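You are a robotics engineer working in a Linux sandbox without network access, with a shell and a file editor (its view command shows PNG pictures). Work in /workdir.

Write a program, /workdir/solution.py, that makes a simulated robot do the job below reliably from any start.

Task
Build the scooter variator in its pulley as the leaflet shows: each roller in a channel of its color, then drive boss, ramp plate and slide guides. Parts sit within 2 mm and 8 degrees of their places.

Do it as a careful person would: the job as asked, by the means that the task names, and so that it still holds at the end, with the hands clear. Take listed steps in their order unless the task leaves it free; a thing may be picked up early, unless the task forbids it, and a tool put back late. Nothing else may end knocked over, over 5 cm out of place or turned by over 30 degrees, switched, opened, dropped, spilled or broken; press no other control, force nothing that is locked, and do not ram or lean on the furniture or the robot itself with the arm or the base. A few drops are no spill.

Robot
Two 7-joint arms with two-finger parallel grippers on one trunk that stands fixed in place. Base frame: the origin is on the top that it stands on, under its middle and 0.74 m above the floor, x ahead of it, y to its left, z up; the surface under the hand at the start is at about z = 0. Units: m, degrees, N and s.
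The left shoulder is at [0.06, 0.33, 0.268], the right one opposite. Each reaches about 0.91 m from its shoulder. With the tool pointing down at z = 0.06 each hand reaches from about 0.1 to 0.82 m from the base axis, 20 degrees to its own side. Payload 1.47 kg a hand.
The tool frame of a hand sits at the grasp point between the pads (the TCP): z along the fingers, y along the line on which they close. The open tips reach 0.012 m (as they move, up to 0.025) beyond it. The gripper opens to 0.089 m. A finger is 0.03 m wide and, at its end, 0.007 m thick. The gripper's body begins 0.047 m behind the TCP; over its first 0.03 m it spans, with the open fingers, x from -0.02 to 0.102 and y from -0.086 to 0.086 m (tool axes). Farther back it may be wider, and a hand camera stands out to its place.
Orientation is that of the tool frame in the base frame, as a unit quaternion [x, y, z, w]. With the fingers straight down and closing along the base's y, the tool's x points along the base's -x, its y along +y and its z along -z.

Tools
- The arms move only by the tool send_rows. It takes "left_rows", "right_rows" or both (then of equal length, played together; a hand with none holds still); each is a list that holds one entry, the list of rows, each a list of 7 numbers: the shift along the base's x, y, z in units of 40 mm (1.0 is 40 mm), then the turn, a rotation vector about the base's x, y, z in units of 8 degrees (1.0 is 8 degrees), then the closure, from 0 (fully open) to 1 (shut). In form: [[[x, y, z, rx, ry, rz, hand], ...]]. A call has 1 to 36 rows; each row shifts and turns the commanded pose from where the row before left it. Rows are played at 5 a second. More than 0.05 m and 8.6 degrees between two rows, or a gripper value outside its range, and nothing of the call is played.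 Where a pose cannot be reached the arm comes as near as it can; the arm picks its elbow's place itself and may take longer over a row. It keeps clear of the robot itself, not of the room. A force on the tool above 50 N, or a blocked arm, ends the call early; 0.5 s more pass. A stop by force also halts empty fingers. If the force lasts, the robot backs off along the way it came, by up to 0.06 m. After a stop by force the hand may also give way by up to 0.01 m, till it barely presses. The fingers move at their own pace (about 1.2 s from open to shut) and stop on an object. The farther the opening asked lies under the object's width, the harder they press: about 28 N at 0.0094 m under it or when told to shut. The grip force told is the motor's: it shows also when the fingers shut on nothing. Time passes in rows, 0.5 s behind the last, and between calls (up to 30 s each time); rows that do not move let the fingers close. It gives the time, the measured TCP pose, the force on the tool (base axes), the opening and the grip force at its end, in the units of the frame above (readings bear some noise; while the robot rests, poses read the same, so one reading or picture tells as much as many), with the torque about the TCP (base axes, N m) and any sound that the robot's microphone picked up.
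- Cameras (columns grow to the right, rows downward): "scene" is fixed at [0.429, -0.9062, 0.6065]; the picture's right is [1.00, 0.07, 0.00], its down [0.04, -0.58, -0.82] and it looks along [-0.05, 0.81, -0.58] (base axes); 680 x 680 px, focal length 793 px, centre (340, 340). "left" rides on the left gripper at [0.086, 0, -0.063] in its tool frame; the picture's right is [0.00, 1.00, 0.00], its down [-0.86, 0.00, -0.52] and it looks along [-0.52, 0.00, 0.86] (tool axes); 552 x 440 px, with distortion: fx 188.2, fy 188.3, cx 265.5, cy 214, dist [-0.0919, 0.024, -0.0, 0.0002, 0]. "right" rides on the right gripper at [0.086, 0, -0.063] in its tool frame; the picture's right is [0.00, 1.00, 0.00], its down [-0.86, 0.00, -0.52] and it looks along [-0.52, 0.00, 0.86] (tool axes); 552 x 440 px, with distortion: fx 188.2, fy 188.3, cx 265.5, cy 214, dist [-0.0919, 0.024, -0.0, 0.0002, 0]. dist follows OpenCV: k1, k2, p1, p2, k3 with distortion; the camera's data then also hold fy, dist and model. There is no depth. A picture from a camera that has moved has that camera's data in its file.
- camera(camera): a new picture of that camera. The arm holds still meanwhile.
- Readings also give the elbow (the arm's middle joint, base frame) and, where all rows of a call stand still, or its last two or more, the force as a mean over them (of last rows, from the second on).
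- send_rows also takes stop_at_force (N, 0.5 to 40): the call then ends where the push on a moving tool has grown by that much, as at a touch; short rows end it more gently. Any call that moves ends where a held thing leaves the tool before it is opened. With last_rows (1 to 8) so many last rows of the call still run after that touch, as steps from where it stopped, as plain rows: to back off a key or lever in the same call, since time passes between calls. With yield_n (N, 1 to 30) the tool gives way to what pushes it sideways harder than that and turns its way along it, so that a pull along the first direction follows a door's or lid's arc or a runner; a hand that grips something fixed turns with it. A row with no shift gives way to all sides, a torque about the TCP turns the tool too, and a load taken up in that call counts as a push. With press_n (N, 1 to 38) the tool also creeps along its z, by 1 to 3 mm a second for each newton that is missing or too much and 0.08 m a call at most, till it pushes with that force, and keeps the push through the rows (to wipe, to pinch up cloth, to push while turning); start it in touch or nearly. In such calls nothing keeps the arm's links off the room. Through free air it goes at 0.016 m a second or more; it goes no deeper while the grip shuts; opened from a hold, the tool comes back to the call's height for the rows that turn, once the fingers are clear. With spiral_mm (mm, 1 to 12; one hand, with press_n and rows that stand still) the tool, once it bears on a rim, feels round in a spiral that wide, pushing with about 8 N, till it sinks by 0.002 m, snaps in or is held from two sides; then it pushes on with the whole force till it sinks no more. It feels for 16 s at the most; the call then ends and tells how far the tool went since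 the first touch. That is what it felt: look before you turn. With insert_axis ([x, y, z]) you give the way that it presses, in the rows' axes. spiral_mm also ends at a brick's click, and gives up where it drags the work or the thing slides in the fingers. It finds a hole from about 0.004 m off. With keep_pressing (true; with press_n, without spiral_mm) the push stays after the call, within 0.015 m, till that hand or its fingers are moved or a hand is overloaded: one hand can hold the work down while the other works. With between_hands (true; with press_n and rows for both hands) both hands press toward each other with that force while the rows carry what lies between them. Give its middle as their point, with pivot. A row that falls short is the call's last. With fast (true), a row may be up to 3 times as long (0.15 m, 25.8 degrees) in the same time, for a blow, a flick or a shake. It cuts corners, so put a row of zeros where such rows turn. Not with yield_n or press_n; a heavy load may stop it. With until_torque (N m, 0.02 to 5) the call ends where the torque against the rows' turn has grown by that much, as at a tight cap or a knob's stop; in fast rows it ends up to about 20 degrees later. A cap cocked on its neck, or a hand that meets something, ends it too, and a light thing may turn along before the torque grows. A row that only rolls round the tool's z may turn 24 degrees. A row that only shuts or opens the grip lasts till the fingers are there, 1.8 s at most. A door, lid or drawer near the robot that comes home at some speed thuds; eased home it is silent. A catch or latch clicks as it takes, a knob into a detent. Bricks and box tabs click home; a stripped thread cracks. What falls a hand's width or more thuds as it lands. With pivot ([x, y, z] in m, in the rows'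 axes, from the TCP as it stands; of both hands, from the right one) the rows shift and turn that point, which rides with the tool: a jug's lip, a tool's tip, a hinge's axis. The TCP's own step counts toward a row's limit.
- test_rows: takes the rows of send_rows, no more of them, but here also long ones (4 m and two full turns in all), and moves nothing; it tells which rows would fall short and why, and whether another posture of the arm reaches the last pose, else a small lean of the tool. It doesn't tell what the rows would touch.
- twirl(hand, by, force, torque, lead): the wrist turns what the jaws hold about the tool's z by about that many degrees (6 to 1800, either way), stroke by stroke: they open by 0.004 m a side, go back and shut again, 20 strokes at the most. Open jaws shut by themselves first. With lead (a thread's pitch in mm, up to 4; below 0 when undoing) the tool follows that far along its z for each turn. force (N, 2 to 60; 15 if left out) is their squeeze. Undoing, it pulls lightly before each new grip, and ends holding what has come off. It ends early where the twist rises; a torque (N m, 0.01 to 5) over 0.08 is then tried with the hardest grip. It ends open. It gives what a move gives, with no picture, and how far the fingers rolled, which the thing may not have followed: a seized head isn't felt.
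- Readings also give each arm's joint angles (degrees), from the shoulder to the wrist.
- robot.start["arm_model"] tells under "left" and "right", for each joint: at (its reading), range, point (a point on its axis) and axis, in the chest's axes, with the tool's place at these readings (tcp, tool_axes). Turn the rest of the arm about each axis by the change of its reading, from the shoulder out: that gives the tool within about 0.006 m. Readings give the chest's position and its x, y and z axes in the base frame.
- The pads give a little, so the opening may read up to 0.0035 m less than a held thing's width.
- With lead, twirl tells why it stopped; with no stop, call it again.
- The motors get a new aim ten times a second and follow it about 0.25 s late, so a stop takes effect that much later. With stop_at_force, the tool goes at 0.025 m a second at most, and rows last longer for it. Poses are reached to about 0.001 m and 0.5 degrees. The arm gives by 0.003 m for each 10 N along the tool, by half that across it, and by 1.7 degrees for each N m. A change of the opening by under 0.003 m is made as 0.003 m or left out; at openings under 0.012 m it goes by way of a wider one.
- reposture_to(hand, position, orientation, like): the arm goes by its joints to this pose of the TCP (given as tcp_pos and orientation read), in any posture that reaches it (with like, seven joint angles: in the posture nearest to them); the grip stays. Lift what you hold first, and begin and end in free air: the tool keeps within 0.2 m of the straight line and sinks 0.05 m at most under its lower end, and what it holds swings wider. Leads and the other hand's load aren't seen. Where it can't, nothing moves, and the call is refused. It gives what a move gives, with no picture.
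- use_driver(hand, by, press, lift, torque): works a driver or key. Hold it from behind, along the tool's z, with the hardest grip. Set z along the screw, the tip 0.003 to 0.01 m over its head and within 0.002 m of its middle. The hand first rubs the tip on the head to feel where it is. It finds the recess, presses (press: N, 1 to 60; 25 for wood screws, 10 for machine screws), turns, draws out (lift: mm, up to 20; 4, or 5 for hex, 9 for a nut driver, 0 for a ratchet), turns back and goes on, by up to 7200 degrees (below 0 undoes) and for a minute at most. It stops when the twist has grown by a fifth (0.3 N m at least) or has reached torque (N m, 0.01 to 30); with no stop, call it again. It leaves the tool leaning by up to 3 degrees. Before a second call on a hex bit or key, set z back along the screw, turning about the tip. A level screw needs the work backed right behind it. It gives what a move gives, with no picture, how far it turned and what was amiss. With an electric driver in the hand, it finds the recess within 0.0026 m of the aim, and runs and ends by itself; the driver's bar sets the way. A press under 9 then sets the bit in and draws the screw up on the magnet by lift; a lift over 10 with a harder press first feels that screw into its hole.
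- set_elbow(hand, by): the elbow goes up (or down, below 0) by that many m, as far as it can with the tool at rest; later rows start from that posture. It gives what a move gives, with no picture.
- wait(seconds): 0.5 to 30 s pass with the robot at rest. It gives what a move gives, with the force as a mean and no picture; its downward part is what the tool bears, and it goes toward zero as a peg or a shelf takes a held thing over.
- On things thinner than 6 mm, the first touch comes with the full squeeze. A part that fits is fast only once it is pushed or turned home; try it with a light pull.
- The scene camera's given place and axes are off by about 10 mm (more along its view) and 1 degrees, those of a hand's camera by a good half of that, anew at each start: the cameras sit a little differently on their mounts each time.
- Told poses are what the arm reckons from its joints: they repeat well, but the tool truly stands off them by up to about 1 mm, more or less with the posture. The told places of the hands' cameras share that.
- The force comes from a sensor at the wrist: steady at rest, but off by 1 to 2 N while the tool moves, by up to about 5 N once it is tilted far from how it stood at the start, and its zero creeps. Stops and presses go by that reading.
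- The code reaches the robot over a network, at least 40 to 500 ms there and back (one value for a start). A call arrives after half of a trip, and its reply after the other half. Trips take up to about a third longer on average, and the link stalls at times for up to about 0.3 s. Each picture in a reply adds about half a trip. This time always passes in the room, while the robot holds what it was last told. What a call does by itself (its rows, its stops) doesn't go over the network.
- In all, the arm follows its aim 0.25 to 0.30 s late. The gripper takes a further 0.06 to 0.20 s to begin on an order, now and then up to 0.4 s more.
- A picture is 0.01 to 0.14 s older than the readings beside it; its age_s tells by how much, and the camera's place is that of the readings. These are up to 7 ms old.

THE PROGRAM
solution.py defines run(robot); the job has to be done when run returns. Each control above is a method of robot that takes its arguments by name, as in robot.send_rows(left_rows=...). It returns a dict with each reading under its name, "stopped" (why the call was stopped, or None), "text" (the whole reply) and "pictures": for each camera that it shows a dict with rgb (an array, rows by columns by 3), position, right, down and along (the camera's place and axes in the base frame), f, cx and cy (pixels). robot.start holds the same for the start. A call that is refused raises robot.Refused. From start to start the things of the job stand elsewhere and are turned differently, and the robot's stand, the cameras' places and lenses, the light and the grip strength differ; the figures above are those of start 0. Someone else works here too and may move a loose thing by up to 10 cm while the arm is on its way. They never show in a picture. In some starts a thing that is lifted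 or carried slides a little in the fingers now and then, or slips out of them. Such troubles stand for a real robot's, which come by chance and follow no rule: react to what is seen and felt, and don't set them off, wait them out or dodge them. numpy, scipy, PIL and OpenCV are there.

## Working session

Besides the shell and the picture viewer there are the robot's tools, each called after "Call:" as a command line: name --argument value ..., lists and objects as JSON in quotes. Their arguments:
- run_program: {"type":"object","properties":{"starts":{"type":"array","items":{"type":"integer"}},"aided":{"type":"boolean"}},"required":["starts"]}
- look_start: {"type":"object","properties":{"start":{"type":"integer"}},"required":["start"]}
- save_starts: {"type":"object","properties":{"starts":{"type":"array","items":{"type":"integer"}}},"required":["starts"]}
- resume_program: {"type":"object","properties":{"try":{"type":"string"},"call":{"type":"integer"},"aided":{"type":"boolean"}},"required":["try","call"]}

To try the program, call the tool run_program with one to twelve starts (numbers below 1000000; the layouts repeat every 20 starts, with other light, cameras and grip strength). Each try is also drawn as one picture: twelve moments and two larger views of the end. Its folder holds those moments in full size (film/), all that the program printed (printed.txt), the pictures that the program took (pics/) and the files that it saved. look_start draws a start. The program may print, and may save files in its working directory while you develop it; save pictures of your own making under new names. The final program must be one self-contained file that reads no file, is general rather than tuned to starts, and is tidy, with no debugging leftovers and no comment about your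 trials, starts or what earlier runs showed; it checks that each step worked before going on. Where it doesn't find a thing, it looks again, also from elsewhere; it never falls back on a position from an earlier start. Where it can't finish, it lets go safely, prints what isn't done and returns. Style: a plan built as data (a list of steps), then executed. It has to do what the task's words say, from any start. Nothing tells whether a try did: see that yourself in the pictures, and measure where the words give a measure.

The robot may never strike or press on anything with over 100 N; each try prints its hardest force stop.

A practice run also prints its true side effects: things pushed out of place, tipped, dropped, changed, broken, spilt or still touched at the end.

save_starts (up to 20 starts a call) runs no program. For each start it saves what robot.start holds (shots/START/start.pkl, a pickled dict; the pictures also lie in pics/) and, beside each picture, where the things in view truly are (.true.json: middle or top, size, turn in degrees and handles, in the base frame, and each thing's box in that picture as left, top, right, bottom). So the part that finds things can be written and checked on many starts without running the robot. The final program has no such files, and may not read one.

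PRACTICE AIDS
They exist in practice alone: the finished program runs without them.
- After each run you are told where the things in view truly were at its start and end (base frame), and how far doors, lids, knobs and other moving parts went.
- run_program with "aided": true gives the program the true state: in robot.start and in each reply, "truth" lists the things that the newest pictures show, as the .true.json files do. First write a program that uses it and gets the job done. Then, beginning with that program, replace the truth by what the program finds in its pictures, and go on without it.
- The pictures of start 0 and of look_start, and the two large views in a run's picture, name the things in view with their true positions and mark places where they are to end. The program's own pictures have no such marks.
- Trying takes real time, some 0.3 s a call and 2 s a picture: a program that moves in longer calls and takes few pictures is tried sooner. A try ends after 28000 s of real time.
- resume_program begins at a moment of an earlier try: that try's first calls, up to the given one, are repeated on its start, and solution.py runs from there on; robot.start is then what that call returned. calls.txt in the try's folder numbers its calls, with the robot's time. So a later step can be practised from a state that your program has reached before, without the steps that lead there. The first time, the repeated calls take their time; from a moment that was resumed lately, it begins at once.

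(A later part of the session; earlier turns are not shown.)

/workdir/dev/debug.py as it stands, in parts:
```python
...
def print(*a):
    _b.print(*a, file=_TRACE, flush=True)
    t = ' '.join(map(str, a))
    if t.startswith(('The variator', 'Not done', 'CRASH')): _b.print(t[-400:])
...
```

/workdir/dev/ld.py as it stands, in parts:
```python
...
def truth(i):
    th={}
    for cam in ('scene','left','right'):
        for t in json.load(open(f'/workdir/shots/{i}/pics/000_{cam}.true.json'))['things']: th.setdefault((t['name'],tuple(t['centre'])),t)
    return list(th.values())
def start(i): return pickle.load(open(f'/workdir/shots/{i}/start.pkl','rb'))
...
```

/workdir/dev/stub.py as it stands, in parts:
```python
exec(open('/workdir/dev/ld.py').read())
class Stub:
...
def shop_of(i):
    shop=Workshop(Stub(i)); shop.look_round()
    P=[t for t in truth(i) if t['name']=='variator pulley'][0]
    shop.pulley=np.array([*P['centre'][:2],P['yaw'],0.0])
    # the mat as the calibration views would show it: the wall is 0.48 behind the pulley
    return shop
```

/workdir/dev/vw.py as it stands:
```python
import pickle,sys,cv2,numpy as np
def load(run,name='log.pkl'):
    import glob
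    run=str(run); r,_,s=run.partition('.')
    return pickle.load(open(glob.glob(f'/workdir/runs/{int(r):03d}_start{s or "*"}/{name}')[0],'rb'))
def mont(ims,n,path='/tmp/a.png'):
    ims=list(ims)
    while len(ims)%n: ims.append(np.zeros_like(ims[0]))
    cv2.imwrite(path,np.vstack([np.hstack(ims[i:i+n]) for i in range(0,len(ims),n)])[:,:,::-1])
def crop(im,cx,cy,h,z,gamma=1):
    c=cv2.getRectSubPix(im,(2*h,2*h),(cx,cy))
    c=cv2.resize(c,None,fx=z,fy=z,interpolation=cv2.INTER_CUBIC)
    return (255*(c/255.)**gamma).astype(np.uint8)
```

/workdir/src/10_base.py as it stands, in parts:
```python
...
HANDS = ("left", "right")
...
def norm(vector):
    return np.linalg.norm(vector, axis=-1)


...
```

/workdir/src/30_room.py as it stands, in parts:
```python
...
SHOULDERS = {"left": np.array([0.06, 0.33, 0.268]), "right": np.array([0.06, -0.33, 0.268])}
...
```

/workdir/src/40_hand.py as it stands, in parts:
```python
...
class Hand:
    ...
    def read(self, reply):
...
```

```bash
cd /workdir && awk '/state at call 193/,0' runs/024_start1/trace.txt | cut -c1-260 | head -150
```

```text
    [state at call 193, cpu 13]
    choices [(3.4, [0.19, 0.34], 'right', True), (0.1, [0.19, 0.34], 'left', False), (-0.4, [0.19, 0.34], 'right', False)]
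    [pic 35 calibrate]
    [unreach] right [  0.215   0.175   0.145 302.927   0.   ] 6 right hand would fall short: row 5, 6 (row 5: the arm would meet the other arm; short by 0.008 m and 4.0 degrees; no clear posture reaches the last pose from here; it does with the tool turned by 
    [unreach] right [  0.231   0.188   0.145 301.713   0.   ] 6 right hand would fall short: row 5, 6 (row 5: the arm would meet the other arm; short by 0.008 m and 4.0 degrees; no clear posture reaches the last pose from here; it does with the tool turned by 
    [pic 36 calibrate]
    [pic 37 calibrate]
    [pic 38 calibrate]
    [pic 39 calibrate]
  calibrated right [ 0.2556  0.15   31.808   0.    ] [ 0.002   0.0056  0.0026 -0.5822 -0.3421 -0.5902] 73.6 5
    [unreach] right [  0.204   0.266   0.1   280.      0.   ] 6 right hand would fall short: row 4, 5, 6 (row 4: the arm would meet the other arm; short by 0.024 m and 22.0 degrees; no clear posture reaches the last pose from here; it does with the tool turned
    [unreach] right [  0.23    0.275   0.1   300.      0.   ] 6 right hand would fall short: row 5, 6 (row 5: the arm would meet the other arm; short by 0.04 m and 40.0 degrees; another posture of the arm reaches the last pose)
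    [pic 40 examine]
    [unreach] right [  0.193   0.343   0.1   320.      0.   ] 6 right hand would fall short: row 3, 4, 5 (row 3: the arm would meet the other arm; short by 0.016 m and 0.0 degrees; no clear posture reaches the last pose from here; it does with the tool turned 
    [unreach] right [  0.193   0.343   0.1   300.      0.   ] 6 right hand would fall short: row 3, 4, 5 (row 3: the arm would meet the other arm; short by 0.016 m and 4.0 degrees; no clear posture reaches the last pose from here; it does with the tool turned 
    [unreach] right [  0.193   0.343   0.1   240.      0.   ] 6 right hand would fall short: row 3, 4, 5, 6 (row 3: the arm would meet the other arm; short by 0.021 m and 22.0 degrees; no clear posture reaches the last pose from here; it does with the tool tur
    [unreach] right [  0.193   0.343   0.1   140.      0.   ] 6 right hand would fall short: row 2, 3, 4, 5, 6 (row 2: the arm would meet the other arm; short by 0.007 m and 17.0 degrees; no clear posture reaches the last pose from here; it does with the tool 
    [unreach] right [  0.193   0.343   0.1   220.      0.   ] 6 right hand would fall short: row 2, 3, 4, 5, 6 (row 2: the arm would meet the other arm; short by 0.004 m and 5.0 degrees; no clear posture reaches the last pose from here; it does with the tool t
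    [unreach] right [  0.193   0.343   0.1   120.      0.   ] 6 right hand would fall short: row 2, 3, 4, 5, 6 (row 2: the arm would meet the other arm; short by 0.008 m and 20.0 degrees; no clear posture reaches the last pose from here; it does with the tool 
    [unreach] right [  0.209   0.331   0.1   140.      0.   ] 6 right hand would fall short: row 2, 3, 4, 5, 6 (row 2: the arm would meet the other arm; short by 0.004 m and 12.0 degrees; no clear posture reaches the last pose from here; it does with the tool 
    [unreach] right [  0.193   0.343   0.1   180.      0.   ] 6 right hand would fall short: row 2, 3, 4, 5, 6 (row 2: the arm would meet the other arm; short by 0.006 m and 10.0 degrees; no clear posture reaches the last pose from here; it does with the tool 
    [unreach] right [  0.193   0.343   0.1   200.      0.   ] 6 right hand would fall short: row 2, 3, 4, 5, 6 (row 2: the arm would meet the other arm; short by 0.005 m and 7.0 degrees; no clear posture reaches the last pose from here; it does with the tool t
    [unreach] right [  0.178   0.356   0.1   320.      0.   ] 6 right hand would fall short: row 3, 4, 5 (row 3: the arm would meet the other arm; short by 0.024 m and 0.0 degrees; no clear posture reaches the last pose from here)
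    [unreach] right [  0.212   0.337   0.1   160.      0.   ] 6 right hand would fall short: row 2, 3, 4, 5, 6 (row 2: the arm would meet the other arm; short by 0.003 m and 8.0 degrees; no clear posture reaches the last pose from here; it does with the tool t
    [unreach] right [  0.193   0.343   0.1   160.      0.   ] 6 right hand would fall short: row 2, 3, 4, 5, 6 (row 2: the arm would meet the other arm; short by 0.007 m and 14.0 degrees; no clear posture reaches the last pose from here)
    [unreach] right [  0.193   0.343   0.16  320.      0.   ] 6 right hand would fall short: row 3, 4, 5 (row 3: the arm would meet the other arm; short by 0.02 m and 0.0 degrees; no clear posture reaches the last pose from here)
    [unreach] right [  0.213   0.343   0.1   180.      0.   ] 6 right hand would fall short: row 2, 3, 4, 5, 6 (row 2: the arm would meet the other arm; short by 0.002 m and 5.0 degrees; no clear posture reaches the last pose from here; it does with the tool t
    [unreach] right [  0.193   0.343   0.16  300.      0.   ] 6 right hand would fall short: row 3, 4, 5 (row 3: the arm would meet the other arm; short by 0.021 m and 4.0 degrees; no clear posture reaches the last pose from here)
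drive boss: the right hand finds no way
drive boss
    [state at call 233, cpu 14]
    choices [(1.7, [0.19, 0.34], 'right', True), (0.3, [0.19, 0.34], 'right', False), (-0.5, [0.19, 0.34], 'left', False)]
    [pic 41 examine]
    [unreach] right [  0.193   0.344   0.1   320.      0.   ] 6 right hand would fall short: row 3, 4, 5 (row 3: the arm would meet the other arm; short by 0.014 m and 0.0 degrees; no clear posture reaches the last pose from here; it does with the tool turned 
    [unreach] right [  0.193   0.344   0.1   300.      0.   ] 6 right hand would fall short: row 3, 4, 5 (row 3: the arm would meet the other arm; short by 0.015 m and 4.0 degrees; no clear posture reaches the last pose from here; it does with the tool turned 
    [unreach] right [  0.193   0.344   0.1   240.      0.   ] 6 right hand would fall short: row 3, 4, 5, 6 (row 3: the arm would meet the other arm; short by 0.02 m and 20.0 degrees; no clear posture reaches the last pose from here; it does with the tool turn
    [unreach] right [  0.193   0.344   0.1   140.      0.   ] 6 right hand would fall short: row 2, 3, 4, 5, 6 (row 2: the arm would meet the other arm; short by 0.006 m and 12.0 degrees; no clear posture reaches the last pose from here; it does with the tool 
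    [unreach] right [  0.193   0.344   0.1   220.      0.   ] 6 right hand would fall short: row 3, 4, 5, 6 (row 3: the arm would meet the other arm; short by 0.022 m and 28.0 degrees; no clear posture reaches the last pose from here; it does with the tool tur
    [unreach] right [  0.193   0.344   0.1   120.      0.   ] 6 right hand would fall short: row 2, 3, 4, 5, 6 (row 2: the arm would meet the other arm; short by 0.006 m and 14.0 degrees; no clear posture reaches the last pose from here; it does with the tool 
    [unreach] right [  0.209   0.331   0.1   140.      0.   ] 6 right hand would fall short: row 3, 4, 5, 6 (row 3: the arm would meet the other arm; short by 0.016 m and 46.0 degrees; no clear posture reaches the last pose from here; it does with the tool tur
    [unreach] right [  0.193   0.344   0.1   180.      0.   ] 6 right hand would fall short: row 2, 3, 4, 5, 6 (row 2: the arm would meet the other arm; short by 0.004 m and 7.0 degrees; no clear posture reaches the last pose from here; it does with the tool t
    [unreach] right [  0.193   0.344   0.1   200.      0.   ] 6 right hand would fall short: row 2, 3, 4, 5, 6 (row 2: the arm would meet the other arm; short by 0.003 m and 5.0 degrees; no clear posture reaches the last pose from here; it does with the tool t
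    [unreach] right [  0.178   0.357   0.1   320.      0.   ] 6 right hand would fall short: row 3, 4, 5 (row 3: the arm would meet the other arm; short by 0.023 m and 0.0 degrees; no clear posture reaches the last pose from here)
    [unreach] right [  0.212   0.337   0.1   160.      0.   ] 6 right hand would fall short: row 3, 4, 5, 6 (row 3: the arm would meet the other arm; short by 0.014 m and 36.0 degrees; no clear posture reaches the last pose from here; it does with the tool tur
    [unreach] right [  0.193   0.344   0.1   160.      0.   ] 6 right hand would fall short: row 2, 3, 4, 5, 6 (row 2: the arm would meet the other arm; short by 0.005 m and 10.0 degrees; no clear posture reaches the last pose from here)
    [unreach] right [  0.193   0.344   0.16  320.      0.   ] 6 right hand would fall short: row 3, 4, 5 (row 3: the arm would meet the other arm; short by 0.017 m and 0.0 degrees; no clear posture reaches the last pose from here)
    [unreach] right [  0.213   0.344   0.1   180.      0.   ] 6 right hand would fall short: row 3, 4, 5, 6 (row 3: the arm would meet the other arm; short by 0.014 m and 30.0 degrees; no clear posture reaches the last pose from here; it does with the tool tur
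    [unreach] right [  0.193   0.344   0.16  300.      0.   ] 6 right hand would fall short: row 3, 4, 5 (row 3: the arm would meet the other arm; short by 0.019 m and 4.0 degrees; no clear posture reaches the last pose from here)
drive boss: the right hand finds no way
drive boss
    [state at call 251, cpu 14]
    choices [(0.3, [0.19, 0.34], 'right', False), (-0.5, [0.19, 0.34], 'left', False), (-0.8, [0.19, 0.34], 'right', True)]
    [pic 42 examine]
    [unreach] right [  0.193   0.344   0.1   320.      0.   ] 6 right hand would fall short: row 3, 4, 5 (row 3: the arm would meet the other arm; short by 0.015 m and 0.0 degrees; no clear posture reaches the last pose from here; it does with the tool turned 
    [unreach] right [  0.193   0.344   0.1   300.      0.   ] 6 right hand would fall short: row 3, 4, 5 (row 3: the arm would meet the other arm; short by 0.015 m and 4.0 degrees; no clear posture reaches the last pose from here; it does with the tool turned 
    [unreach] right [  0.193   0.344   0.1   240.      0.   ] 6 right hand would fall short: row 3, 4, 5, 6 (row 3: the arm would meet the other arm; short by 0.021 m and 21.0 degrees; no clear posture reaches the last pose from here; it does with the tool tur
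    [unreach] right [  0.193   0.344   0.1   140.      0.   ] 6 right hand would fall short: row 2, 3, 4, 5, 6 (row 2: the arm would meet the other arm; short by 0.006 m and 13.0 degrees; no clear posture reaches the last pose from here; it does with the tool 
    [unreach] right [  0.193   0.344   0.1   220.      0.   ] 6 right hand would fall short: row 2, 3, 4, 5, 6 (row 2: the arm would meet the other arm; short by 0.002 m and 3.0 degrees; no clear posture reaches the last pose from here; it does with the tool t
    [unreach] right [  0.193   0.344   0.1   120.      0.   ] 6 right hand would fall short: row 2, 3, 4, 5, 6 (row 2: the arm would meet the other arm; short by 0.007 m and 16.0 degrees; no clear posture reaches the last pose from here; it does with the tool 
    [unreach] right [  0.209   0.331   0.1   140.      0.   ] 6 right hand would fall short: row 2, 3, 4, 5, 6 (row 2: the arm would meet the other arm; short by 0.002 m and 7.0 degrees; no clear posture reaches the last pose from here; it does with the tool t
    [unreach] right [  0.193   0.344   0.1   180.      0.   ] 6 right hand would fall short: row 2, 3, 4, 5, 6 (row 2: the arm would meet the other arm; short by 0.005 m and 8.0 degrees; no clear posture reaches the last pose from here; it does with the tool t
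    [unreach] right [  0.193   0.344   0.1   200.      0.   ] 6 right hand would fall short: row 2, 3, 4, 5, 6 (row 2: the arm would meet the other arm; short by 0.004 m and 6.0 degrees; no clear posture reaches the last pose from here; it does with the tool t
    [unreach] right [  0.178   0.357   0.1   320.      0.   ] 6 right hand would fall short: row 3, 4, 5 (row 3: the arm would meet the other arm; short by 0.024 m and 0.0 degrees; no clear posture reaches the last pose from here)
    [unreach] right [  0.212   0.337   0.1   160.      0.   ] 6 right hand would fall short: row 3, 4, 5, 6 (row 3: the arm would meet the other arm; short by 0.016 m and 42.0 degrees; no clear posture reaches the last pose from here; it does with the tool tur
    [unreach] right [  0.193   0.344   0.1   160.      0.   ] 6 right hand would fall short: row 2, 3, 4, 5, 6 (row 2: the arm would meet the other arm; short by 0.005 m and 11.0 degrees; no clear posture reaches the last pose from here)
    [unreach] right [  0.193   0.344   0.16  320.      0.   ] 6 right hand would fall short: row 3, 4, 5 (row 3: the arm would meet the other arm; short by 0.017 m and 0.0 degrees; no clear posture reaches the last pose from here)
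    [unreach] right [  0.213   0.344   0.1   180.      0.   ] 6 right hand would fall short: row 3, 4, 5, 6 (row 3: the arm would meet the other arm; short by 0.017 m and 35.0 degrees; no clear posture reaches the last pose from here; it does with the tool tur
    [unreach] right [  0.193   0.344   0.16  300.      0.   ] 6 right hand would fall short: row 3, 4, 5 (row 3: the arm would meet the other arm; short by 0.02 m and 4.0 degrees; no clear posture reaches the last pose from here)
drive boss: the right hand finds no way
drive boss
    [state at call 269, cpu 15]
    choices [(-0.5, [0.19, 0.34], 'left', False), (-0.8, [0.19, 0.34], 'right', True), (-2.3, [0.19, 0.34], 'right', False)]
    [pic 43 examine]
    [pic 44 examine]
    hypotheses [(0, 0.132), (0, 0.132), (2, 0.617), (1, 0.63), (1, 0.63), (2, 0.68), (1, 0.626), (1, 0.624)]
    tilted 1.2 0.133
    examined [191.8 343.9  36.1] 0.0 [192.8 343.   -0.1] 0.0 up [0. 0. 1.] 0.132
    choices [(0.8, [0.19, 0.34], 'left', False), (-0.8, [0.19, 0.34], 'right', True), (-2.3, [0.19, 0.34], 'right', False)]
drive boss: the left hand finds no way
drive boss
    [state at call 278, cpu 21]
    choices []
    [pic 45 search]
    [pic 46 search]
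    [pic 47 search]
    [pic 48 search]
    [pic 49 search]
    [pic 50 search]
    [pic 51 search]
    [pic 52 search]
    [pic 53 search]
    [unreach] right [ 0.056  0.15   0.28  60.     0.   ] 6 right hand would fall short: row 3, 4, 5, 6 (row 3: the arm would meet the other arm; short by 0.047 m and 42.0 degrees; no clear posture reaches the last pose from here; it does with the tool turned 
    [unreach] right [-0.044  0.25   0.28  60.     0.   ] 6 right hand would fall short: row 5, 6 (row 5: the arm would meet the robot's body; short by 0.315 m and 81.0 degrees; no clear posture reaches the last pose from here)
    [unreach] right [-0.044  0.15   0.28  60.     0.   ] 6 right hand would fall short: row 2, 3, 4, 5, 6 (row 2: the arm would meet the other arm; short by 0.009 m and 5.0 degrees; no clear posture reaches the last pose from here; it does with the tool turne
    [pic 54 search]
    [unreach] right [ -0.044   0.15    0.28  180.      0.   ] 6 right hand would fall short: row 4, 5, 6 (row 4: the arm would meet the other arm; short by 0.056 m and 12.0 degrees; no clear posture reaches the last pose from here; it does with the tool turned
    [unreach] right [  0.056   0.15    0.28  180.      0.   ] 6 right hand would fall short: row 5, 6 (row 5: the arm would meet the other arm; short by 0.089 m and 23.0 degrees; no clear posture reaches the last pose from here)
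    [unreach] right [ -0.044   0.05    0.28  180.      0.   ] 6 right hand would fall short: row 5, 6 (row 5: the arm would meet the robot's body; short by 0.041 m and 9.0 degrees; no clear posture reaches the last pose from here)
    [pic 55 search]
    [pic 56 search]
    choices [(0.3, [0.3, 0.27], 'right', True), (-0.1, [0.19, 0.34], 'right', True), (-0.5, [0.3, 0.27], 'left', True)]
    [pic 57 examine]
drive boss: the drive boss is not where it was seen
drive boss
    [state at call 327, cpu 22]
    choices []
    [pic 58 search]
    [pic 59 search]
    [pic 60 search]
    [unreach] right [ 0.056  0.15   0.28  60.     0.   ] 6 right hand would fall short: row 3, 4, 5, 6 (row 3: the arm would meet the other arm; short by 0.047 m and 42.0 degrees; no clear posture reaches the last pose from here; it does with the tool turned 
    [unreach] right [-0.044  0.25   0.28  60.     0.   ] 6 right hand would fall short: row 5, 6 (row 5: the arm would meet the robot's body; short by 0.315 m and 81.0 degrees; no clear posture reaches the last pose from here)
    [unreach] right [-0.044  0.15   0.28  60.     0.   ] 6 right hand would fall short: row 2, 3, 4, 5, 6 (row 2: the arm would meet the other arm; short by 0.009 m and 5.0 degrees; no clear posture reaches the last pose from here; it does with the tool turne
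    [pic 61 search]
    [unreach] right [ -0.044   0.15    0.28  180.      0.   ] 6 right hand would fall short: row 4, 5, 6 (row 4: the arm would meet the other arm; short by 0.056 m and 12.0 degrees; no clear posture reaches the last pose from here; it does with the tool turned
    [unreach] right [  0.056   0.15    0.28  180.      0.   ] 6 right hand would fall short: row 5, 6 (row 5: the arm would meet the other arm; short by 0.088 m and 23.0 degrees; no clear posture reaches the last pose from here)
    [unreach] right [ -0.044   0.05    0.28  180.      0.   ] 6 right hand would fall short: row 5, 6 (row 5: the arm would meet the robot's body; short by 0.04 m and 9.0 degrees; no clear posture reaches the last pose from here)
    [pic 62 search]
    [pic 63 search]
    [pic 64 search]
    [pic 65 search]
    [pic 66 search]
    [pic 67 search]
    [pic 68 search]
    [pic 69 search]
    choices [(0.1, [0.3, 0.27], 'left', True), (-0.8, [0.19, 0.34], 'right', True), (-1.7, [0.19, 0.34], 'left', False)]
    [pic 70 examine]
drive boss: the drive boss is not where it was seen
drive boss
    [state at call 375, cpu 24]
    choices []
    [pic 71 search]
    [pic 72 search]
    [pic 73 search]
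    [pic 74 search]
    [pic 75 search]
    [pic 76 search]
    [pic 77 search]
    [pic 78 search]
    [pic 79 search]
    [unreach] right [ 0.056  0.15   0.28  60.     0.   ] 6 right hand would fall short: row 2, 3, 4, 5, 6 (row 2: the arm would meet the other arm; short by 0.016 m and 14.0 degrees; no clear posture reaches the last pose from here; it does with the tool turn
    [unreach] right [-0.044  0.25   0.28  60.     0.   ] 6 right hand would fall short: row 5, 6 (row 5: the arm would meet the robot's body; short by 0.313 m and 81.0 degrees; no clear posture reaches the last pose from here; it does with the tool turned by 
    [unreach] right [-0.044  0.15   0.28  60.     0.   ] 6 right hand would fall short: row 2, 3, 4, 5, 6 (row 2: the arm would meet the other arm; short by 0.047 m and 28.0 degrees; no clear posture reaches the last pose from here; it does with the tool turn
    [pic 80 search]
    [unreach] right [ -0.044   0.15    0.28  180.      0.   ] 6 right hand would fall short: row 4, 5, 6 (row 4: the arm would meet the other arm; short by 0.105 m and 22.0 degrees; no clear posture reaches the last pose from here; it does with the tool turned
    [unreach] right [  0.056   0.15    0.28  180.      0.   ] 6 right hand would fall short: row 4, 5, 6 (row 4: the arm would meet the other arm; short by 0.027 m and 7.0 degrees; no clear posture reaches the last pose from here)
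    [unreach] right [ -0.044   0.05    0.28  180.      0.   ] 6 right hand would fall short: row 5, 6 (row 5: the arm would meet the robot's body; short by 0.041 m and 9.0 degrees; no clear posture reaches the last pose from here)
    [pic 81 search]
    [pic 82 search]
    choices [(-0.1, [0.19, 0.34], 'right', True), (-1.6, [0.19, 0.34], 'right', False), (-2.3, [0.3, 0.27], 'right', True)]
    [pic 83 examine]
```

```bash
cd /workdir && cat > /tmp/l.py <<'E'
exec(open('/workdir/dev/ld.py').read())
for i in range(20):
    T=truth(i); s=''
    for t in T:
        c=np.array(t['centre'][:2]); d=[norm(c-SHOULDERS[h][:2]) for h in HANDS]
        if t['name'] in ('variator pulley',): s+=' | PULLEY (%.2f %.2f) L%.2f R%.2f'%(*c,*d)
        elif (min(d)<0.23 or min(d)>0.6 or norm(c)<0.2) and any(k in t['name'] for k in ('roller','boss','plate','guide')) and 'rest' not in t['name']: s+=' | %s (%.2f %.2f) %.2f'%(t['name'].replace('roller','r'),*c,min(d))
    print(i,s)
S=start(0)
print(json.dumps(S['arm_model']['left'],default=lambda a:np.round(a,3).tolist()))
print(sorted({t['name'] for t in truth(0)}))
E
python3 /tmp/l.py; ls runs/024_start16 runs/024_start16/film
```

```text
0  | slide guide (0.26 -0.30) 0.20 | PULLEY (0.36 -0.21) L0.62 R0.32
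1  | drive boss (0.19 0.34) 0.13 | PULLEY (0.26 0.15) L0.27 R0.52
2  | red r (0.21 0.41) 0.17 | yellow r (0.22 0.36) 0.16 | red r (0.23 0.31) 0.17 | yellow r (0.26 0.42) 0.22 | red r (0.27 0.37) 0.22 | yellow r (0.28 0.32) 0.22 | PULLEY (0.30 0.15) L0.30 R0.54
3  | yellow r (0.27 0.36) 0.21 | red r (0.24 0.32) 0.18 | drive boss (0.14 0.17) 0.18 | slide guide (0.20 -0.20) 0.19 | slide guide (0.15 0.09) 0.26 | PULLEY (0.26 0.15) L0.27 R0.52
4  | red r (0.20 0.40) 0.15 | yellow r (0.21 0.35) 0.15 | red r (0.23 0.30) 0.17 | yellow r (0.25 0.41) 0.20 | red r (0.26 0.36) 0.21 | yellow r (0.28 0.31) 0.22 | drive boss (0.21 -0.18) 0.22 | ramp plate (0.13 -0.04) 0.29 | slide guide (0.15 0.11) 0.24 | PULLEY (0.26 0.15) L0.27 R0.52
5  | red r (0.14 -0.06) 0.29 | yellow r (0.18 -0.02) 0.34 | drive boss (0.28 -0.27) 0.22 | PULLEY (0.36 -0.21) L0.62 R0.32
6  | red r (0.23 0.35) 0.17 | yellow r (0.23 0.30) 0.17 | red r (0.23 0.24) 0.19 | yellow r (0.28 0.35) 0.22 | red r (0.28 0.30) 0.22 | drive boss (0.09 0.16) 0.17 | slide guide (0.10 0.03) 0.30 | PULLEY (0.20 0.10) L0.27 R0.45
7  | drive boss (0.12 -0.12) 0.22 | slide guide (0.17 -0.05) 0.30 | slide guide (0.17 0.14) 0.22 | slide guide (0.16 0.19) 0.17 | PULLEY (0.36 0.21) L0.32 R0.62
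8  | drive boss (0.12 -0.04) 0.30 | slide guide (0.11 0.06) 0.27 | slide guide (0.17 0.39) 0.13 | PULLEY (0.36 0.28) L0.30 R0.68
9  | PULLEY (0.36 0.21) L0.32 R0.62
10  | red r (0.29 0.32) 0.23 | slide guide (0.16 -0.13) 0.23 | PULLEY (0.30 0.15) L0.30 R0.54
11  | red r (0.25 0.40) 0.20 | yellow r (0.28 0.35) 0.22 | drive boss (0.10 -0.03) 0.30 | slide guide (0.17 0.04) 0.31 | slide guide (0.19 -0.18) 0.20 | PULLEY (0.20 0.15) L0.23 R0.50
12  | drive boss (0.13 0.14) 0.20 | PULLEY (0.26 0.10) L0.30 R0.47
13  | red r (0.07 -0.14) 0.19 | yellow r (0.10 -0.18) 0.15 | red r (0.14 -0.23) 0.13 | yellow r (0.12 -0.11) 0.23 | red r (0.15 -0.15) 0.20 | yellow r (0.18 -0.19) 0.18 | PULLEY (0.36 -0.28) L0.68 R0.30
14  | red r (0.26 0.36) 0.20 | yellow r (0.26 0.31) 0.20 | red r (0.25 0.26) 0.21 | slide guide (0.11 0.08) 0.25 | slide guide (0.06 -0.15) 0.18 | slide guide (0.20 -0.21) 0.18 | PULLEY (0.26 0.10) L0.30 R0.47
15  | red r (0.28 0.35) 0.23 | drive boss (0.15 -0.19) 0.17 | slide guide (0.18 0.03) 0.32 | PULLEY (0.26 0.15) L0.27 R0.52
16  | red r (0.11 -0.08) 0.25 | yellow r (0.14 -0.13) 0.21 | red r (0.16 -0.18) 0.18 | yellow r (0.16 -0.06) 0.29 | yellow r (0.21 -0.15) 0.23 | slide guide (0.22 -0.38) 0.16 | PULLEY (0.36 -0.28) L0.68 R0.30
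17  | drive boss (0.11 -0.01) 0.32 | PULLEY (0.20 0.10) L0.27 R0.45
18  | red r (0.26 0.39) 0.21 | yellow r (0.25 0.34) 0.19 | red r (0.24 0.28) 0.19 | drive boss (0.09 0.15) 0.19 | ramp plate (0.15 -0.17) 0.18 | slide guide (0.13 -0.02) 0.32 | PULLEY (0.20 0.10) L0.27 R0.45
19  | slide guide (0.15 -0.01) 0.33 | PULLEY (0.36 0.21) L0.32 R0.62
{"at": [28.48, 9.21, 12.33, 86.21, -1.96, 84.79, -139.09], "range": [[-175.0, 175.0], [-116.0, 118.0], [-175.0, 175.0], [-3.0, 181.0], [-175.0, 175.0], [-95.0, 178.0], [-175.0, 175.0]], "point": [[0.06, 0.33, 0.0], [0.06, 0.33, 0.0], [0.1012, 0.3076, 0.2893], [0.1404, 0.2736, 0.2811], [0.4055, 0.048, 0.3271], [0.4055, 0.048, 0.3271], [0.463, -0.0017, 0.2301]], "axis": [[0.0, 0.0, -1.0], [0.4769, 0.879, 0.0], [-0.1406, 0.0763, -0.9871], [0.6512, 0.7581, -0.0342], [-0.7534, 0.6512, 0.0907], [0.6539, 0.7566, -0.0001], [0.0, 0.0001, 1.0]], "slides": [false, false, false, false, false, false, false], "tcp": [0.463, -0.0017, 0.0804], "tool_axes": [[-1.0, -0.0012, 0.0], [-0.0012, 1.0, -0.0001], [0.0, -0.0001, -1.0]]}
['drive boss', 'leaflet', 'ramp plate', 'red roller', 'roller rest', 'slide guide', 'variator pulley', 'yellow roller']
runs/024_start16:
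calls.txt
film
film.png
log.pkl
pics
printed.txt
solution.py
states.pkl
trace.txt

runs/024_start16/film:
00_0s.png
01_15s.png
02_21s.png
03_32s.png
04_45s.png
05_50s.png
06_66s.png
07_72s.png
08_84s.png
09_95s.png
10_100s.png
11_111s.png
```

View /workdir/runs/024_start16/film.png

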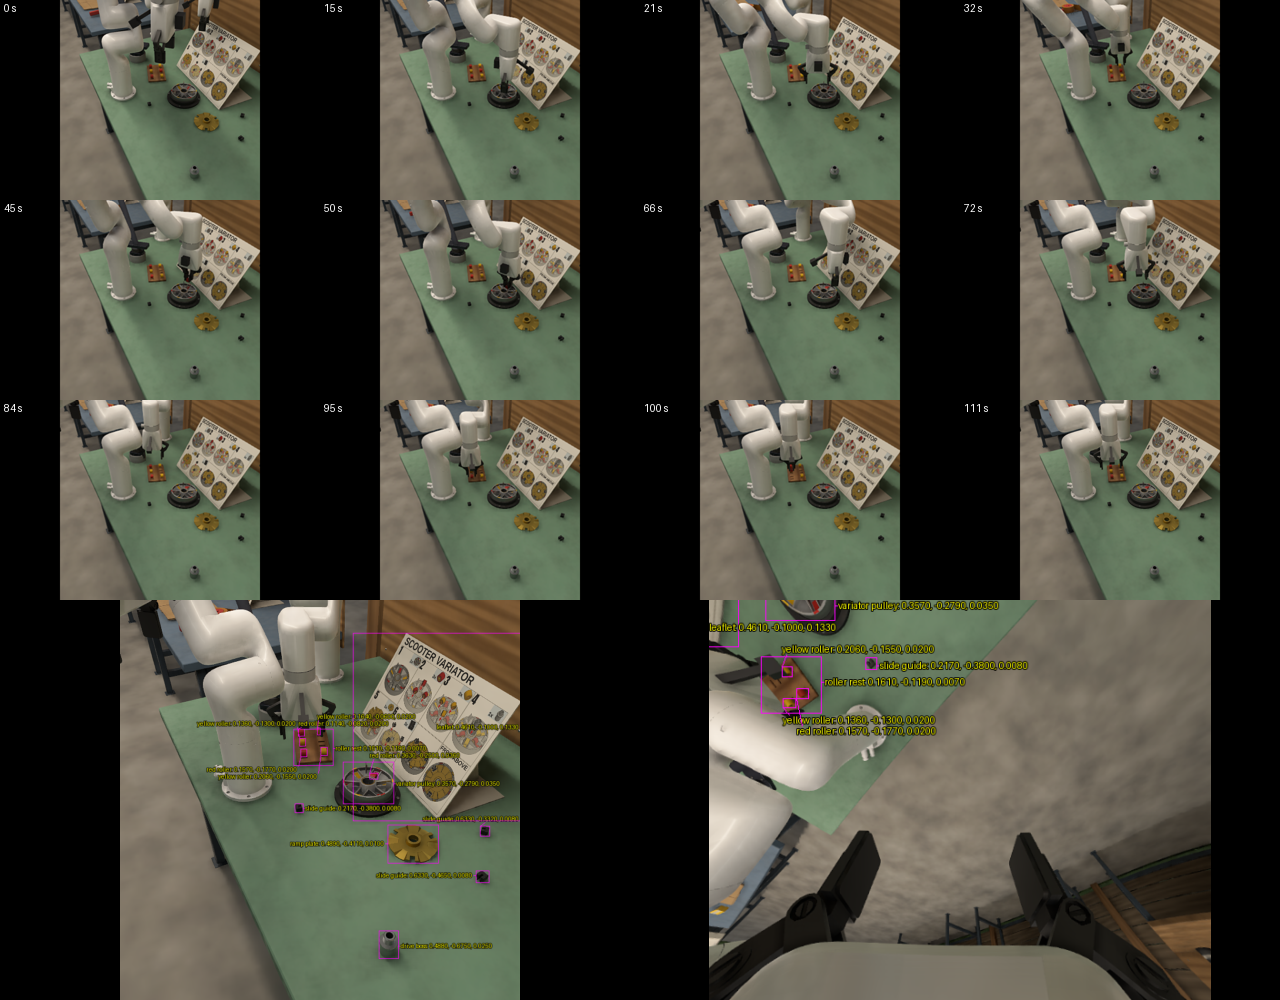

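View /workdir/runs/024_start1/film.png

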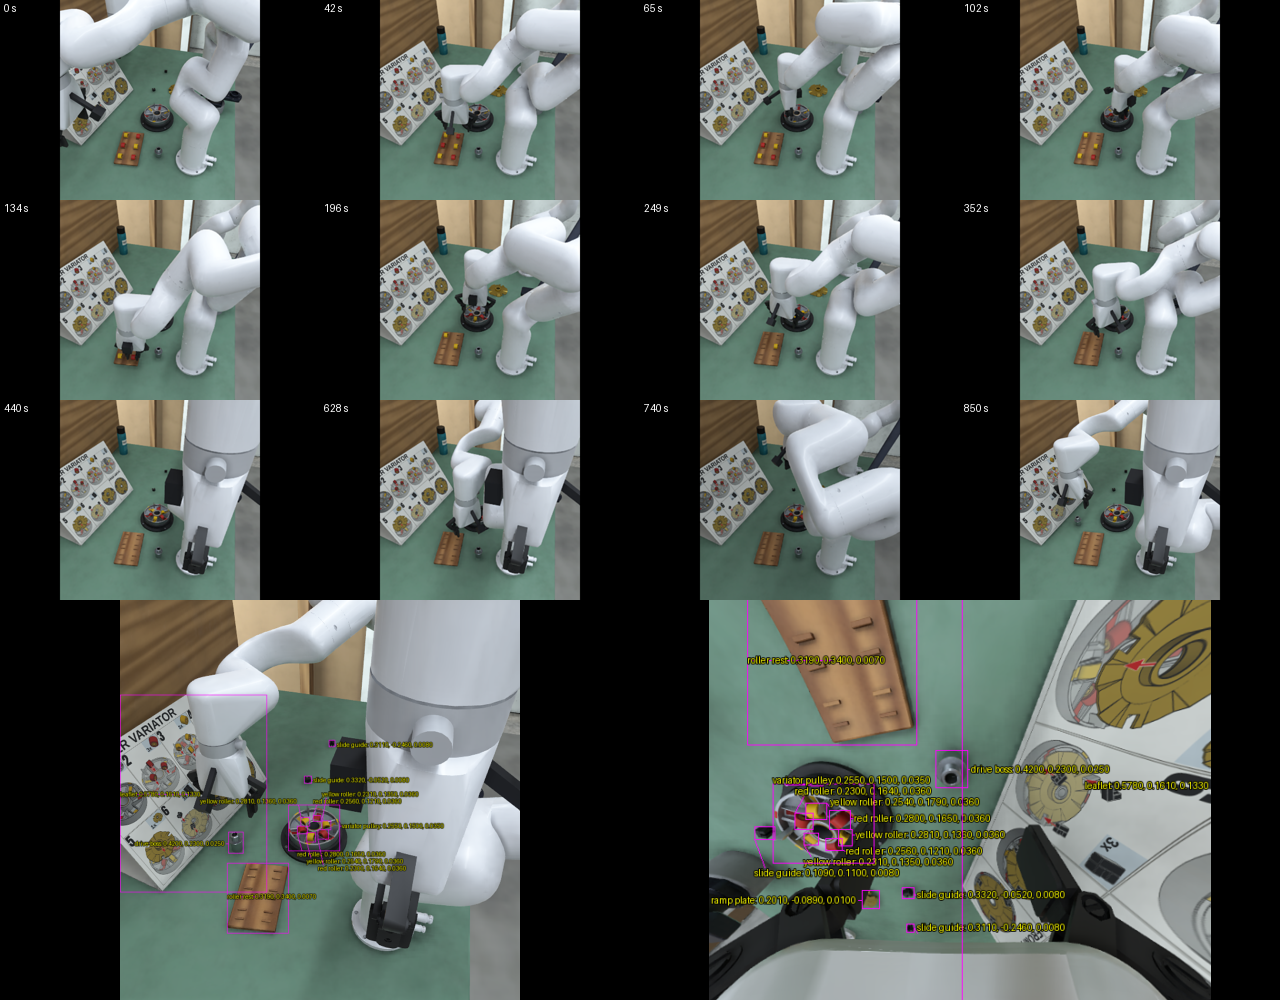

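```bash
cd /workdir && sed -n 190,200p runs/024_start1/calls.txt | cut -c1-400; awk '/state at call 349/,0' runs/024_start2/trace.txt | cut -c1-260 | head -30; awk '/state at call 453/,0' runs/024_start11/trace.txt | cut -c1-230 | awk 'NR<12 || /state|choices|guide/' | head -90
```

```text
190 283.5 s send_rows
191 283.7 s test_rows
192 285.8 s send_rows
193 285.9 s camera
194 286.6 s test_rows
195 292.7 s send_rows
196 292.9 s test_rows
197 300.8 s send_rows
198 302.3 s send_rows
199 302.4 s camera
200 302.8 s test_rows
    [state at call 349, cpu 31]
    choices [(4.3, [0.3, -0.04], 'left', True), (3.6, [0.3, -0.04], 'right', True), (0.2, [0.3, -0.04], 'left', False)]
    [pic 59 examine]
    [pic 60 examine]
    hypotheses [(0, 0.08), (0, 0.08), (0, 0.081)]
    tilted 1.4 0.078
    examined [305.7 -40.3   4.5] 0.2 [313.  -37.6  -1.8] 62.9 up [0. 0. 1.] 0.08
    choices []
ramp plate: the ramp plate cannot be grasped
ramp plate
    [state at call 355, cpu 33]
    choices [(4.6, [0.31, -0.04], 'left', True), (3.9, [0.31, -0.04], 'right', True), (0.5, [0.31, -0.04], 'left', False)]
    [pic 61 examine]
    [pic 62 examine]
    hypotheses [(0, 0.12), (0, 0.118), (0, 0.119)]
    tilted 1.9 0.115
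    examined [307.  -41.5   3.5] 1.6 [312.7 -37.7  -1.6] 62.8 up [0. 0. 1.] 0.118
    choices []
ramp plate: the ramp plate cannot be grasped
ramp plate
    [state at call 361, cpu 35]
    choices [(4.6, [0.31, -0.04], 'left', True), (3.9, [0.31, -0.04], 'right', True), (0.5, [0.31, -0.04], 'left', False)]
    [pic 63 examine]
    [pic 64 examine]
    hypotheses [(0, 0.094), (0, 0.095), (0, 0.095)]
    tilted 1.9 0.092
    examined [305.7 -40.4   4.6] 0.0 [312.6 -37.5  -1.7] 62.8 up [0. 0. 1.] 0.094
    choices []
ramp plate: the ramp plate cannot be grasped
ramp plate
    [state at call 453, cpu 36]
    choices [(0.9, [0.16, -0.22], 'left', True), (-0.2, [0.16, -0.22], 'left', False), (-0.3, [0.16, -0.22], 'right', False)]
    [pic 83 examine]
    [unreach] left [  0.165  -0.22    0.1   100.      0.   ] 6 left hand would fall short: row 4, 5 (row 4: the arm would meet the other arm; short by 0.02 m and 0.0 degrees; no clear posture reaches the last pose from here; it do
    [unreach] left [  0.165  -0.22    0.1   120.      0.   ] 6 left hand would fall short: row 4, 5 (row 4: the arm would meet the other arm; short by 0.02 m and 5.0 degrees; no clear posture reaches the last pose from here; it do
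    [unreach] left [  0.165  -0.22    0.1   140.      0.   ] 6 left hand would fall short: row 3, 4, 5, 6 (row 3: the arm would meet the other arm; short by 0.007 m and 3.0 degrees; no clear posture reaches the last pose from here
    [unreach] left [  0.165  -0.22    0.1   160.      0.   ] 6 left hand would fall short: row 3, 4, 5, 6 (row 3: the arm would meet the other arm; short by 0.011 m and 8.0 degrees; no clear posture reaches the last pose from here
    [unreach] left [  0.165  -0.22    0.1   180.      0.   ] 6 left hand would fall short: row 3, 4, 5, 6 (row 3: the arm would meet the other arm; short by 0.013 m and 13.0 degrees; no clear posture reaches the last pose from her
    [unreach] left [ 0.165 -0.22   0.1    0.     0.   ] 6 left hand would fall short: row 4, 5, 6 (row 4: the arm would meet the other arm; short by 0.021 m and 27.0 degrees; no clear posture reaches the last pose from here; it do
    [unreach] left [  0.165  -0.22    0.1   200.      0.   ] 6 left hand would fall short: row 3, 4, 5, 6 (row 3: the arm would meet the other arm; short by 0.015 m and 18.0 degrees; no clear posture reaches the last pose from her
    [unreach] left [  0.165  -0.22    0.1   220.      0.   ] 6 left hand would fall short: row 3, 4, 5, 6 (row 3: the arm would meet the other arm; short by 0.016 m and 23.0 degrees; no clear posture reaches the last pose from her
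slide guide at 270 degrees: the left hand finds no way
slide guide at 270 degrees
    [state at call 475, cpu 37]
    choices [(0.5, [0.16, -0.22], 'left', False), (-0.9, [0.16, -0.22], 'left', True), (-0.9, [0.16, -0.22], 'right', False)]
slide guide at 270 degrees: the left hand finds no way
slide guide at 270 degrees
    [state at call 493, cpu 37]
    choices [(-0.9, [0.16, -0.22], 'left', True), (-1.0, [0.16, -0.22], 'right', False), (-2.0, [0.16, -0.22], 'left', False)]
slide guide at 270 degrees: the left hand finds no way
slide guide at 270 degrees
    [state at call 511, cpu 37]
    choices []
    choices [(0.3, [0.28, 0.3], 'right', True), (0.1, [0.35, 0.29], 'right', True), (-0.2, [0.35, 0.37], 'left', True)]
slide guide at 270 degrees: the slide guide is not where it was seen
slide guide at 270 degrees
    [state at call 554, cpu 38]
    choices []
    choices [(0.5, [0.35, 0.37], 'left', True), (-0.6, [0.35, 0.29], 'right', True), (-0.7, [0.35, 0.29], 'left', True)]
slide guide at 270 degrees: the slide guide is not where it was seen
slide guide at 270 degrees
    [state at call 597, cpu 39]
    choices []
    choices [(0.1, [0.35, 0.29], 'right', True), (-0.3, [0.16, -0.22], 'right', False), (-0.7, [0.25, 0.36], 'right', True)]
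slide guide at 270 degrees: the slide guide is not where it was seen
slide guide at 270 degrees
    [state at call 641, cpu 41]
    choices []
    choices [(-0.7, [0.33, 0.29], 'left', True), (-0.9, [0.27, 0.31], 'left', True), (-1.0, [0.16, -0.22], 'right', False)]
slide guide at 270 degrees: the slide guide is not where it was seen
slide guide at 270 degrees
    [state at call 684, cpu 42]
    choices []
    choices [(-0.3, [0.16, -0.22], 'right', False), (-0.7, [0.25, 0.36], 'right', True), (-1.4, [0.28, 0.3], 'left', True)]
    choices [(-0.2, [0.16, -0.22], 'right', False), (-2.5, [0.16, -0.22], 'left', False)]
slide guide at 270 degrees
    [state at call 748, cpu 47]
    choices [(3.9, [0.21, -0.19], 'left', True), (0.7, [0.21, -0.19], 'right', False), (0.3, [0.21, -0.19], 'left', False)]
    choices [(0.7, [0.21, -0.19], 'left', False), (-0.2, [0.21, -0.19], 'right', False)]
slide guide at 270 degrees: the slide guide slipped out of the fingers
    [pic 157 review] plate r0.0 z55 tilt0 yaw0; guide r46.1 z56 tilt0 yaw0; guide r46.0 z56 tilt0 yaw-1;
    [pic 158 guide_sits]
    [pic 159 guide_sits]
    guide 30 [ 0.7 -0.2  1.4]
    [pic 160 guide_sits]
    [pic 161 guide_sits]
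    guide 150 [0.5 0.1 1.8]
Giving up: the slide guide at 270 degrees has failed 9 times
Not done: slide guide at 270 degrees
```

```bash
cd /workdir && awk '/state at call 192/,/state at call 470/' runs/024_start8/trace.txt | grep -v 'hypoth\|tilted\|unreach' | cut -c1-200 | head -150
```

```text
    [state at call 192, cpu 12]
    choices []
    [pic 35 search]
    [pic 36 search]
    [pic 37 search]
    choices [(3.9, [0.11, -0.04], 'left', True), (2.9, [0.11, -0.04], 'right', True), (-0.3, [0.11, -0.04], 'left', False)]
    [pic 38 examine]
    [pic 39 examine]
    examined [120.3 -39.1  38.4] 0.5 [120.4 -37.9   0.7] 0.0 up [0. 0. 1.] 0.22
    choices [(5.1, [0.12, -0.04], 'left', True), (4.3, [0.12, -0.04], 'right', True), (1.0, [0.12, -0.04], 'left', False)]
    [pic 40 pick]
    again [-0.1  0.2 -0.8] 0.149 grasp [30.  0.] 0.02 0.034
    gripped 0.0196 [0.6 0.3 0.6] [-0.2  0.6 -0.4]
    [pic 41 seat_straight] held [-0.5 -0.   0. ] tilt 1
    pulley [-0.57 -0.04  0.01 -0.24] 78.0
    down [-0.1 -0.7  1.  -0.4 -0.3] [-0.1  0.2 -1.8]
    [pic 42 review]
    pulley [-0.1  -0.3  -0.    0.31] 117.0
    roller? [0.37 1.   0.  ]
    boss? 0.024793386 0.5454545
    astray red roller [31.6  0.3 41.9]
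red roller at 0 degrees
    [state at call 231, cpu 21]
    choices [(7.1, [0.35, 0.31], 'left', False), (6.4, [0.35, 0.31], 'right', False)]
    gripped 0.0 [-0.   0.1  6.2] [ 1.1  2.  -0.2]
red roller at 0 degrees: the fingers missed the red roller
    [pic 43 recover]
    [pic 44 review]
    pulley [ 0.53  0.51 -0.12 -0.1 ] 120.0
ramp plate
    [state at call 248, cpu 21]
    choices [(3.9, [0.22, 0.14], 'left', True), (3.3, [0.22, 0.14], 'right', True), (-0.0, [0.22, 0.14], 'left', False)]
    [pic 45 examine]
    [pic 46 examine]
    examined [217.9 138.7   4.9] 1.4 [212.5 132.   -1.4] 2.8 up [0. 0. 1.] 0.069
    choices [(4.9, [0.21, 0.13], 'left', True), (4.1, [0.21, 0.13], 'right', True), (0.8, [0.21, 0.13], 'left', False)]
    [pic 47 pick]
    again [ 0.   0.1 -0.2] 0.098 grasp [63.  0.] 0.032 0.046
    gripped 0.032 [-0.7  0.2  0.3] [-1.3  1.4  2.5]
    [pic 48 seat_plate] held [-1.  -0.5 -0.1] tilt 0
    pulley [-0.65 -0.06  0.07  0.05] 20.0
    plate 26 1.12 72.4
ramp plate: the ramp plate does not go in
    set down [ 0.51   0.35   0.036 90.     0.   ] [-0.4 -0.3  0. ]
    [pic 49 recover]
    [pic 50 review]
    pulley [-0.07 -0.2  -0.09  0.06] 115.0
ramp plate
    [state at call 282, cpu 24]
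    choices [(4.9, [0.51, 0.35], 'left', True), (0.8, [0.51, 0.35], 'left', False)]
    [pic 51 examine]
    [pic 52 examine]
    examined [509.7 340.4   6.1] 1.3 [509.8 348.9  -1.3] 30.7 up [0. 0. 1.] 0.093
    choices [(4.9, [0.51, 0.35], 'left', True), (0.8, [0.51, 0.35], 'left', False)]
    [pic 53 pick]
    again [-0.1 -0.1 -0.2] 0.988 grasp [91.  0.] 0.032 0.046
ramp plate: the ramp plate has moved
    [pic 54 recover]
    [pic 55 review]
    pulley [ 0.28 -0.19  0.02 -0.16] 118.0
ramp plate
    [state at call 301, cpu 27]
    choices [(4.5, [0.56, 0.37], 'left', True), (0.4, [0.56, 0.37], 'left', False)]
    [pic 56 examine]
    [pic 57 examine]
    examined [565.5 372.8   5.4] 0.2 [561.2 380.1  -1.4] 31.0 up [0. 0. 1.] 0.085
    choices [(4.9, [0.56, 0.38], 'left', True), (0.8, [0.56, 0.38], 'left', False)]
    [pic 58 pick]
    again [0.  0.1 0.3] 0.093 grasp [91.  0.] 0.032 0.046
    gripped 0.032 [-0.2 -0.8  0. ] [-1.9 -0.5  0.6]
    [pic 59 seat_plate] held [-1.  -0.6 -0.2] tilt 0
    pulley [-2.76  3.04  3.75  0.83] 9.0
    pulley [-2.76  3.04  3.75  0.83] 9.0
ramp plate: the pulley's marks are not seen
    set down [  0.27    0.499   0.035 120.      0.   ] [ 0.  -0.2  0.4]
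    [pic 60 recover]
    [pic 61 review]
    pulley [-0.17  0.19 -0.02  0.2 ] 117.0
    boss? 0.027777778 0.55092597
ramp plate
    [state at call 335, cpu 29]
    choices [(4.8, [0.27, 0.5], 'left', True), (0.8, [0.27, 0.5], 'left', False)]
    [pic 62 examine]
    [pic 63 examine]
    examined [275.  493.5   5.4] 1.4 [269.7 500.   -1.5] 60.1 up [0. 0. 1.] 0.079
    choices [(4.9, [0.27, 0.5], 'left', True), (0.8, [0.27, 0.5], 'left', False)]
    [pic 64 pick]
    again [-0.1  0.   0.2] 0.055 grasp [120.   0.] 0.032 0.046
    gripped 0.032 [-0.3 -0.4  0.3] [-0.1  0.  -0.5]
    [pic 65 seat_plate] held [-1.1 -0.5 -0.3] tilt 1
    pulley [-4.24  4.56  5.95  0.32] 8.0
    pulley [-4.24  4.56  5.95  0.32] 8.0
ramp plate: the pulley's marks are not seen
    set down [ 0.54   0.29   0.036 90.     0.   ] [ 0.1  0.1 -0. ]
    [pic 66 recover]
    [pic 67 review]
    pulley [-0.08 -0.04 -0.02 -0.12] 117.0
ramp plate
    [state at call 369, cpu 32]
    choices [(4.9, [0.54, 0.29], 'left', True), (0.8, [0.54, 0.29], 'left', False), (-1.2, [0.54, 0.29], 'right', False)]
    [pic 68 examine]
    [pic 69 examine]
    examined [540.6 281.1   5.6] 1.5 [540.7 289.5  -1.4] 30.2 up [0. 0. 1.] 0.088
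    choices [(4.9, [0.54, 0.29], 'left', True), (0.8, [0.54, 0.29], 'left', False), (-1.2, [0.54, 0.29], 'right', False)]
    [pic 70 pick]
    again [-0.1  0.1  0. ] 0.072 grasp [90.  0.] 0.032 0.046
    gripped 0.032 [-1.  -0.7  0.3] [-0.9  0.2  2.2]
    [pic 71 seat_plate] held [-1.  -0.6 -0.3] tilt 0
    pulley [-3.35  4.08  5.54  1.02] 10.0
    pulley [-3.35  4.08  5.54  1.02] 10.0
ramp plate: the pulley's marks are not seen
    set down [ 0.57   0.439  0.036 90.     0.   ] [-1.  -0.1  0. ]
    [pic 72 recover]
    [pic 73 review]
    pulley [-0.13 -0.01  0.02  0.25] 117.0
ramp plate
    [state at call 403, cpu 35]
    choices [(4.9, [0.57, 0.44], 'left', True), (0.8, [0.57, 0.44], 'left', False)]
    [pic 74 examine]
    [pic 75 examine]
    examined [570.8 431.3   6.1] 0.2 [569.2 439.8  -1.4] 29.7 up [0. 0. 1.] 0.097
    choices [(4.9, [0.57, 0.44], 'left', True), (0.8, [0.57, 0.44], 'left', False)]
    [pic 76 pick]
    again [-0.   0.1  0.2] 0.088 grasp [90.  0.] 0.032 0.046
    gripped 0.032 [-0.6 -0.6  1. ] [-1.6 -0.5  1.6]
    [pic 77 seat_plate] held [-1.2 -0.5 -0.3] tilt 0
    pulley [0.43 0.36 0.07 0.01] 20.0
    plate 26 0.6 72.2
ramp plate: the ramp plate does not go in
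    set down [ 0.54   0.29   0.036 90.     0.   ] [ 0.  -0.7 -0.1]
    [pic 78 recover]
    [pic 79 review]
    pulley [-0.35 -0.48 -0.04 -0.27] 119.0
ramp plate
    [state at call 437, cpu 37]
    choices [(4.9, [0.54, 0.29], 'left', True), (0.8, [0.54, 0.29], 'left', False), (-1.1, [0.54, 0.29], 'right', False)]
    [pic 80 examine]
    [pic 81 examine]
    examined [539.5 280.8   5.6] 1.3 [539.6 289.2  -1.1] 29.8 up [0. 0. 1.] 0.088
    choices [(4.9, [0.54, 0.29], 'left', True), (0.8, [0.54, 0.29], 'left', False), (-1.1, [0.54, 0.29], 'right', False)]
    [pic 82 pick]
    again [-0.   0.2  0.1] 0.061 grasp [90.  0.] 0.032 0.046
    gripped 0.032 [ 0.1 -0.8  0.1] [-0.4  0.1 -0.3]
    [pic 83 seat_plate] held [-1.4 -0.4 -0.6] tilt 1
    pulley [-3.1   3.92  4.9   0.1 ] 9.0
    pulley [-3.1   3.92  4.9   0.1 ] 9.0
ramp plate: the pulley's marks are not seen
    set down [ 0.239 -0.01   0.036 30.     0.   ] [ 0.  -0.6  0.1]
    [pic 84 recover]
    [pic 85 review]
```

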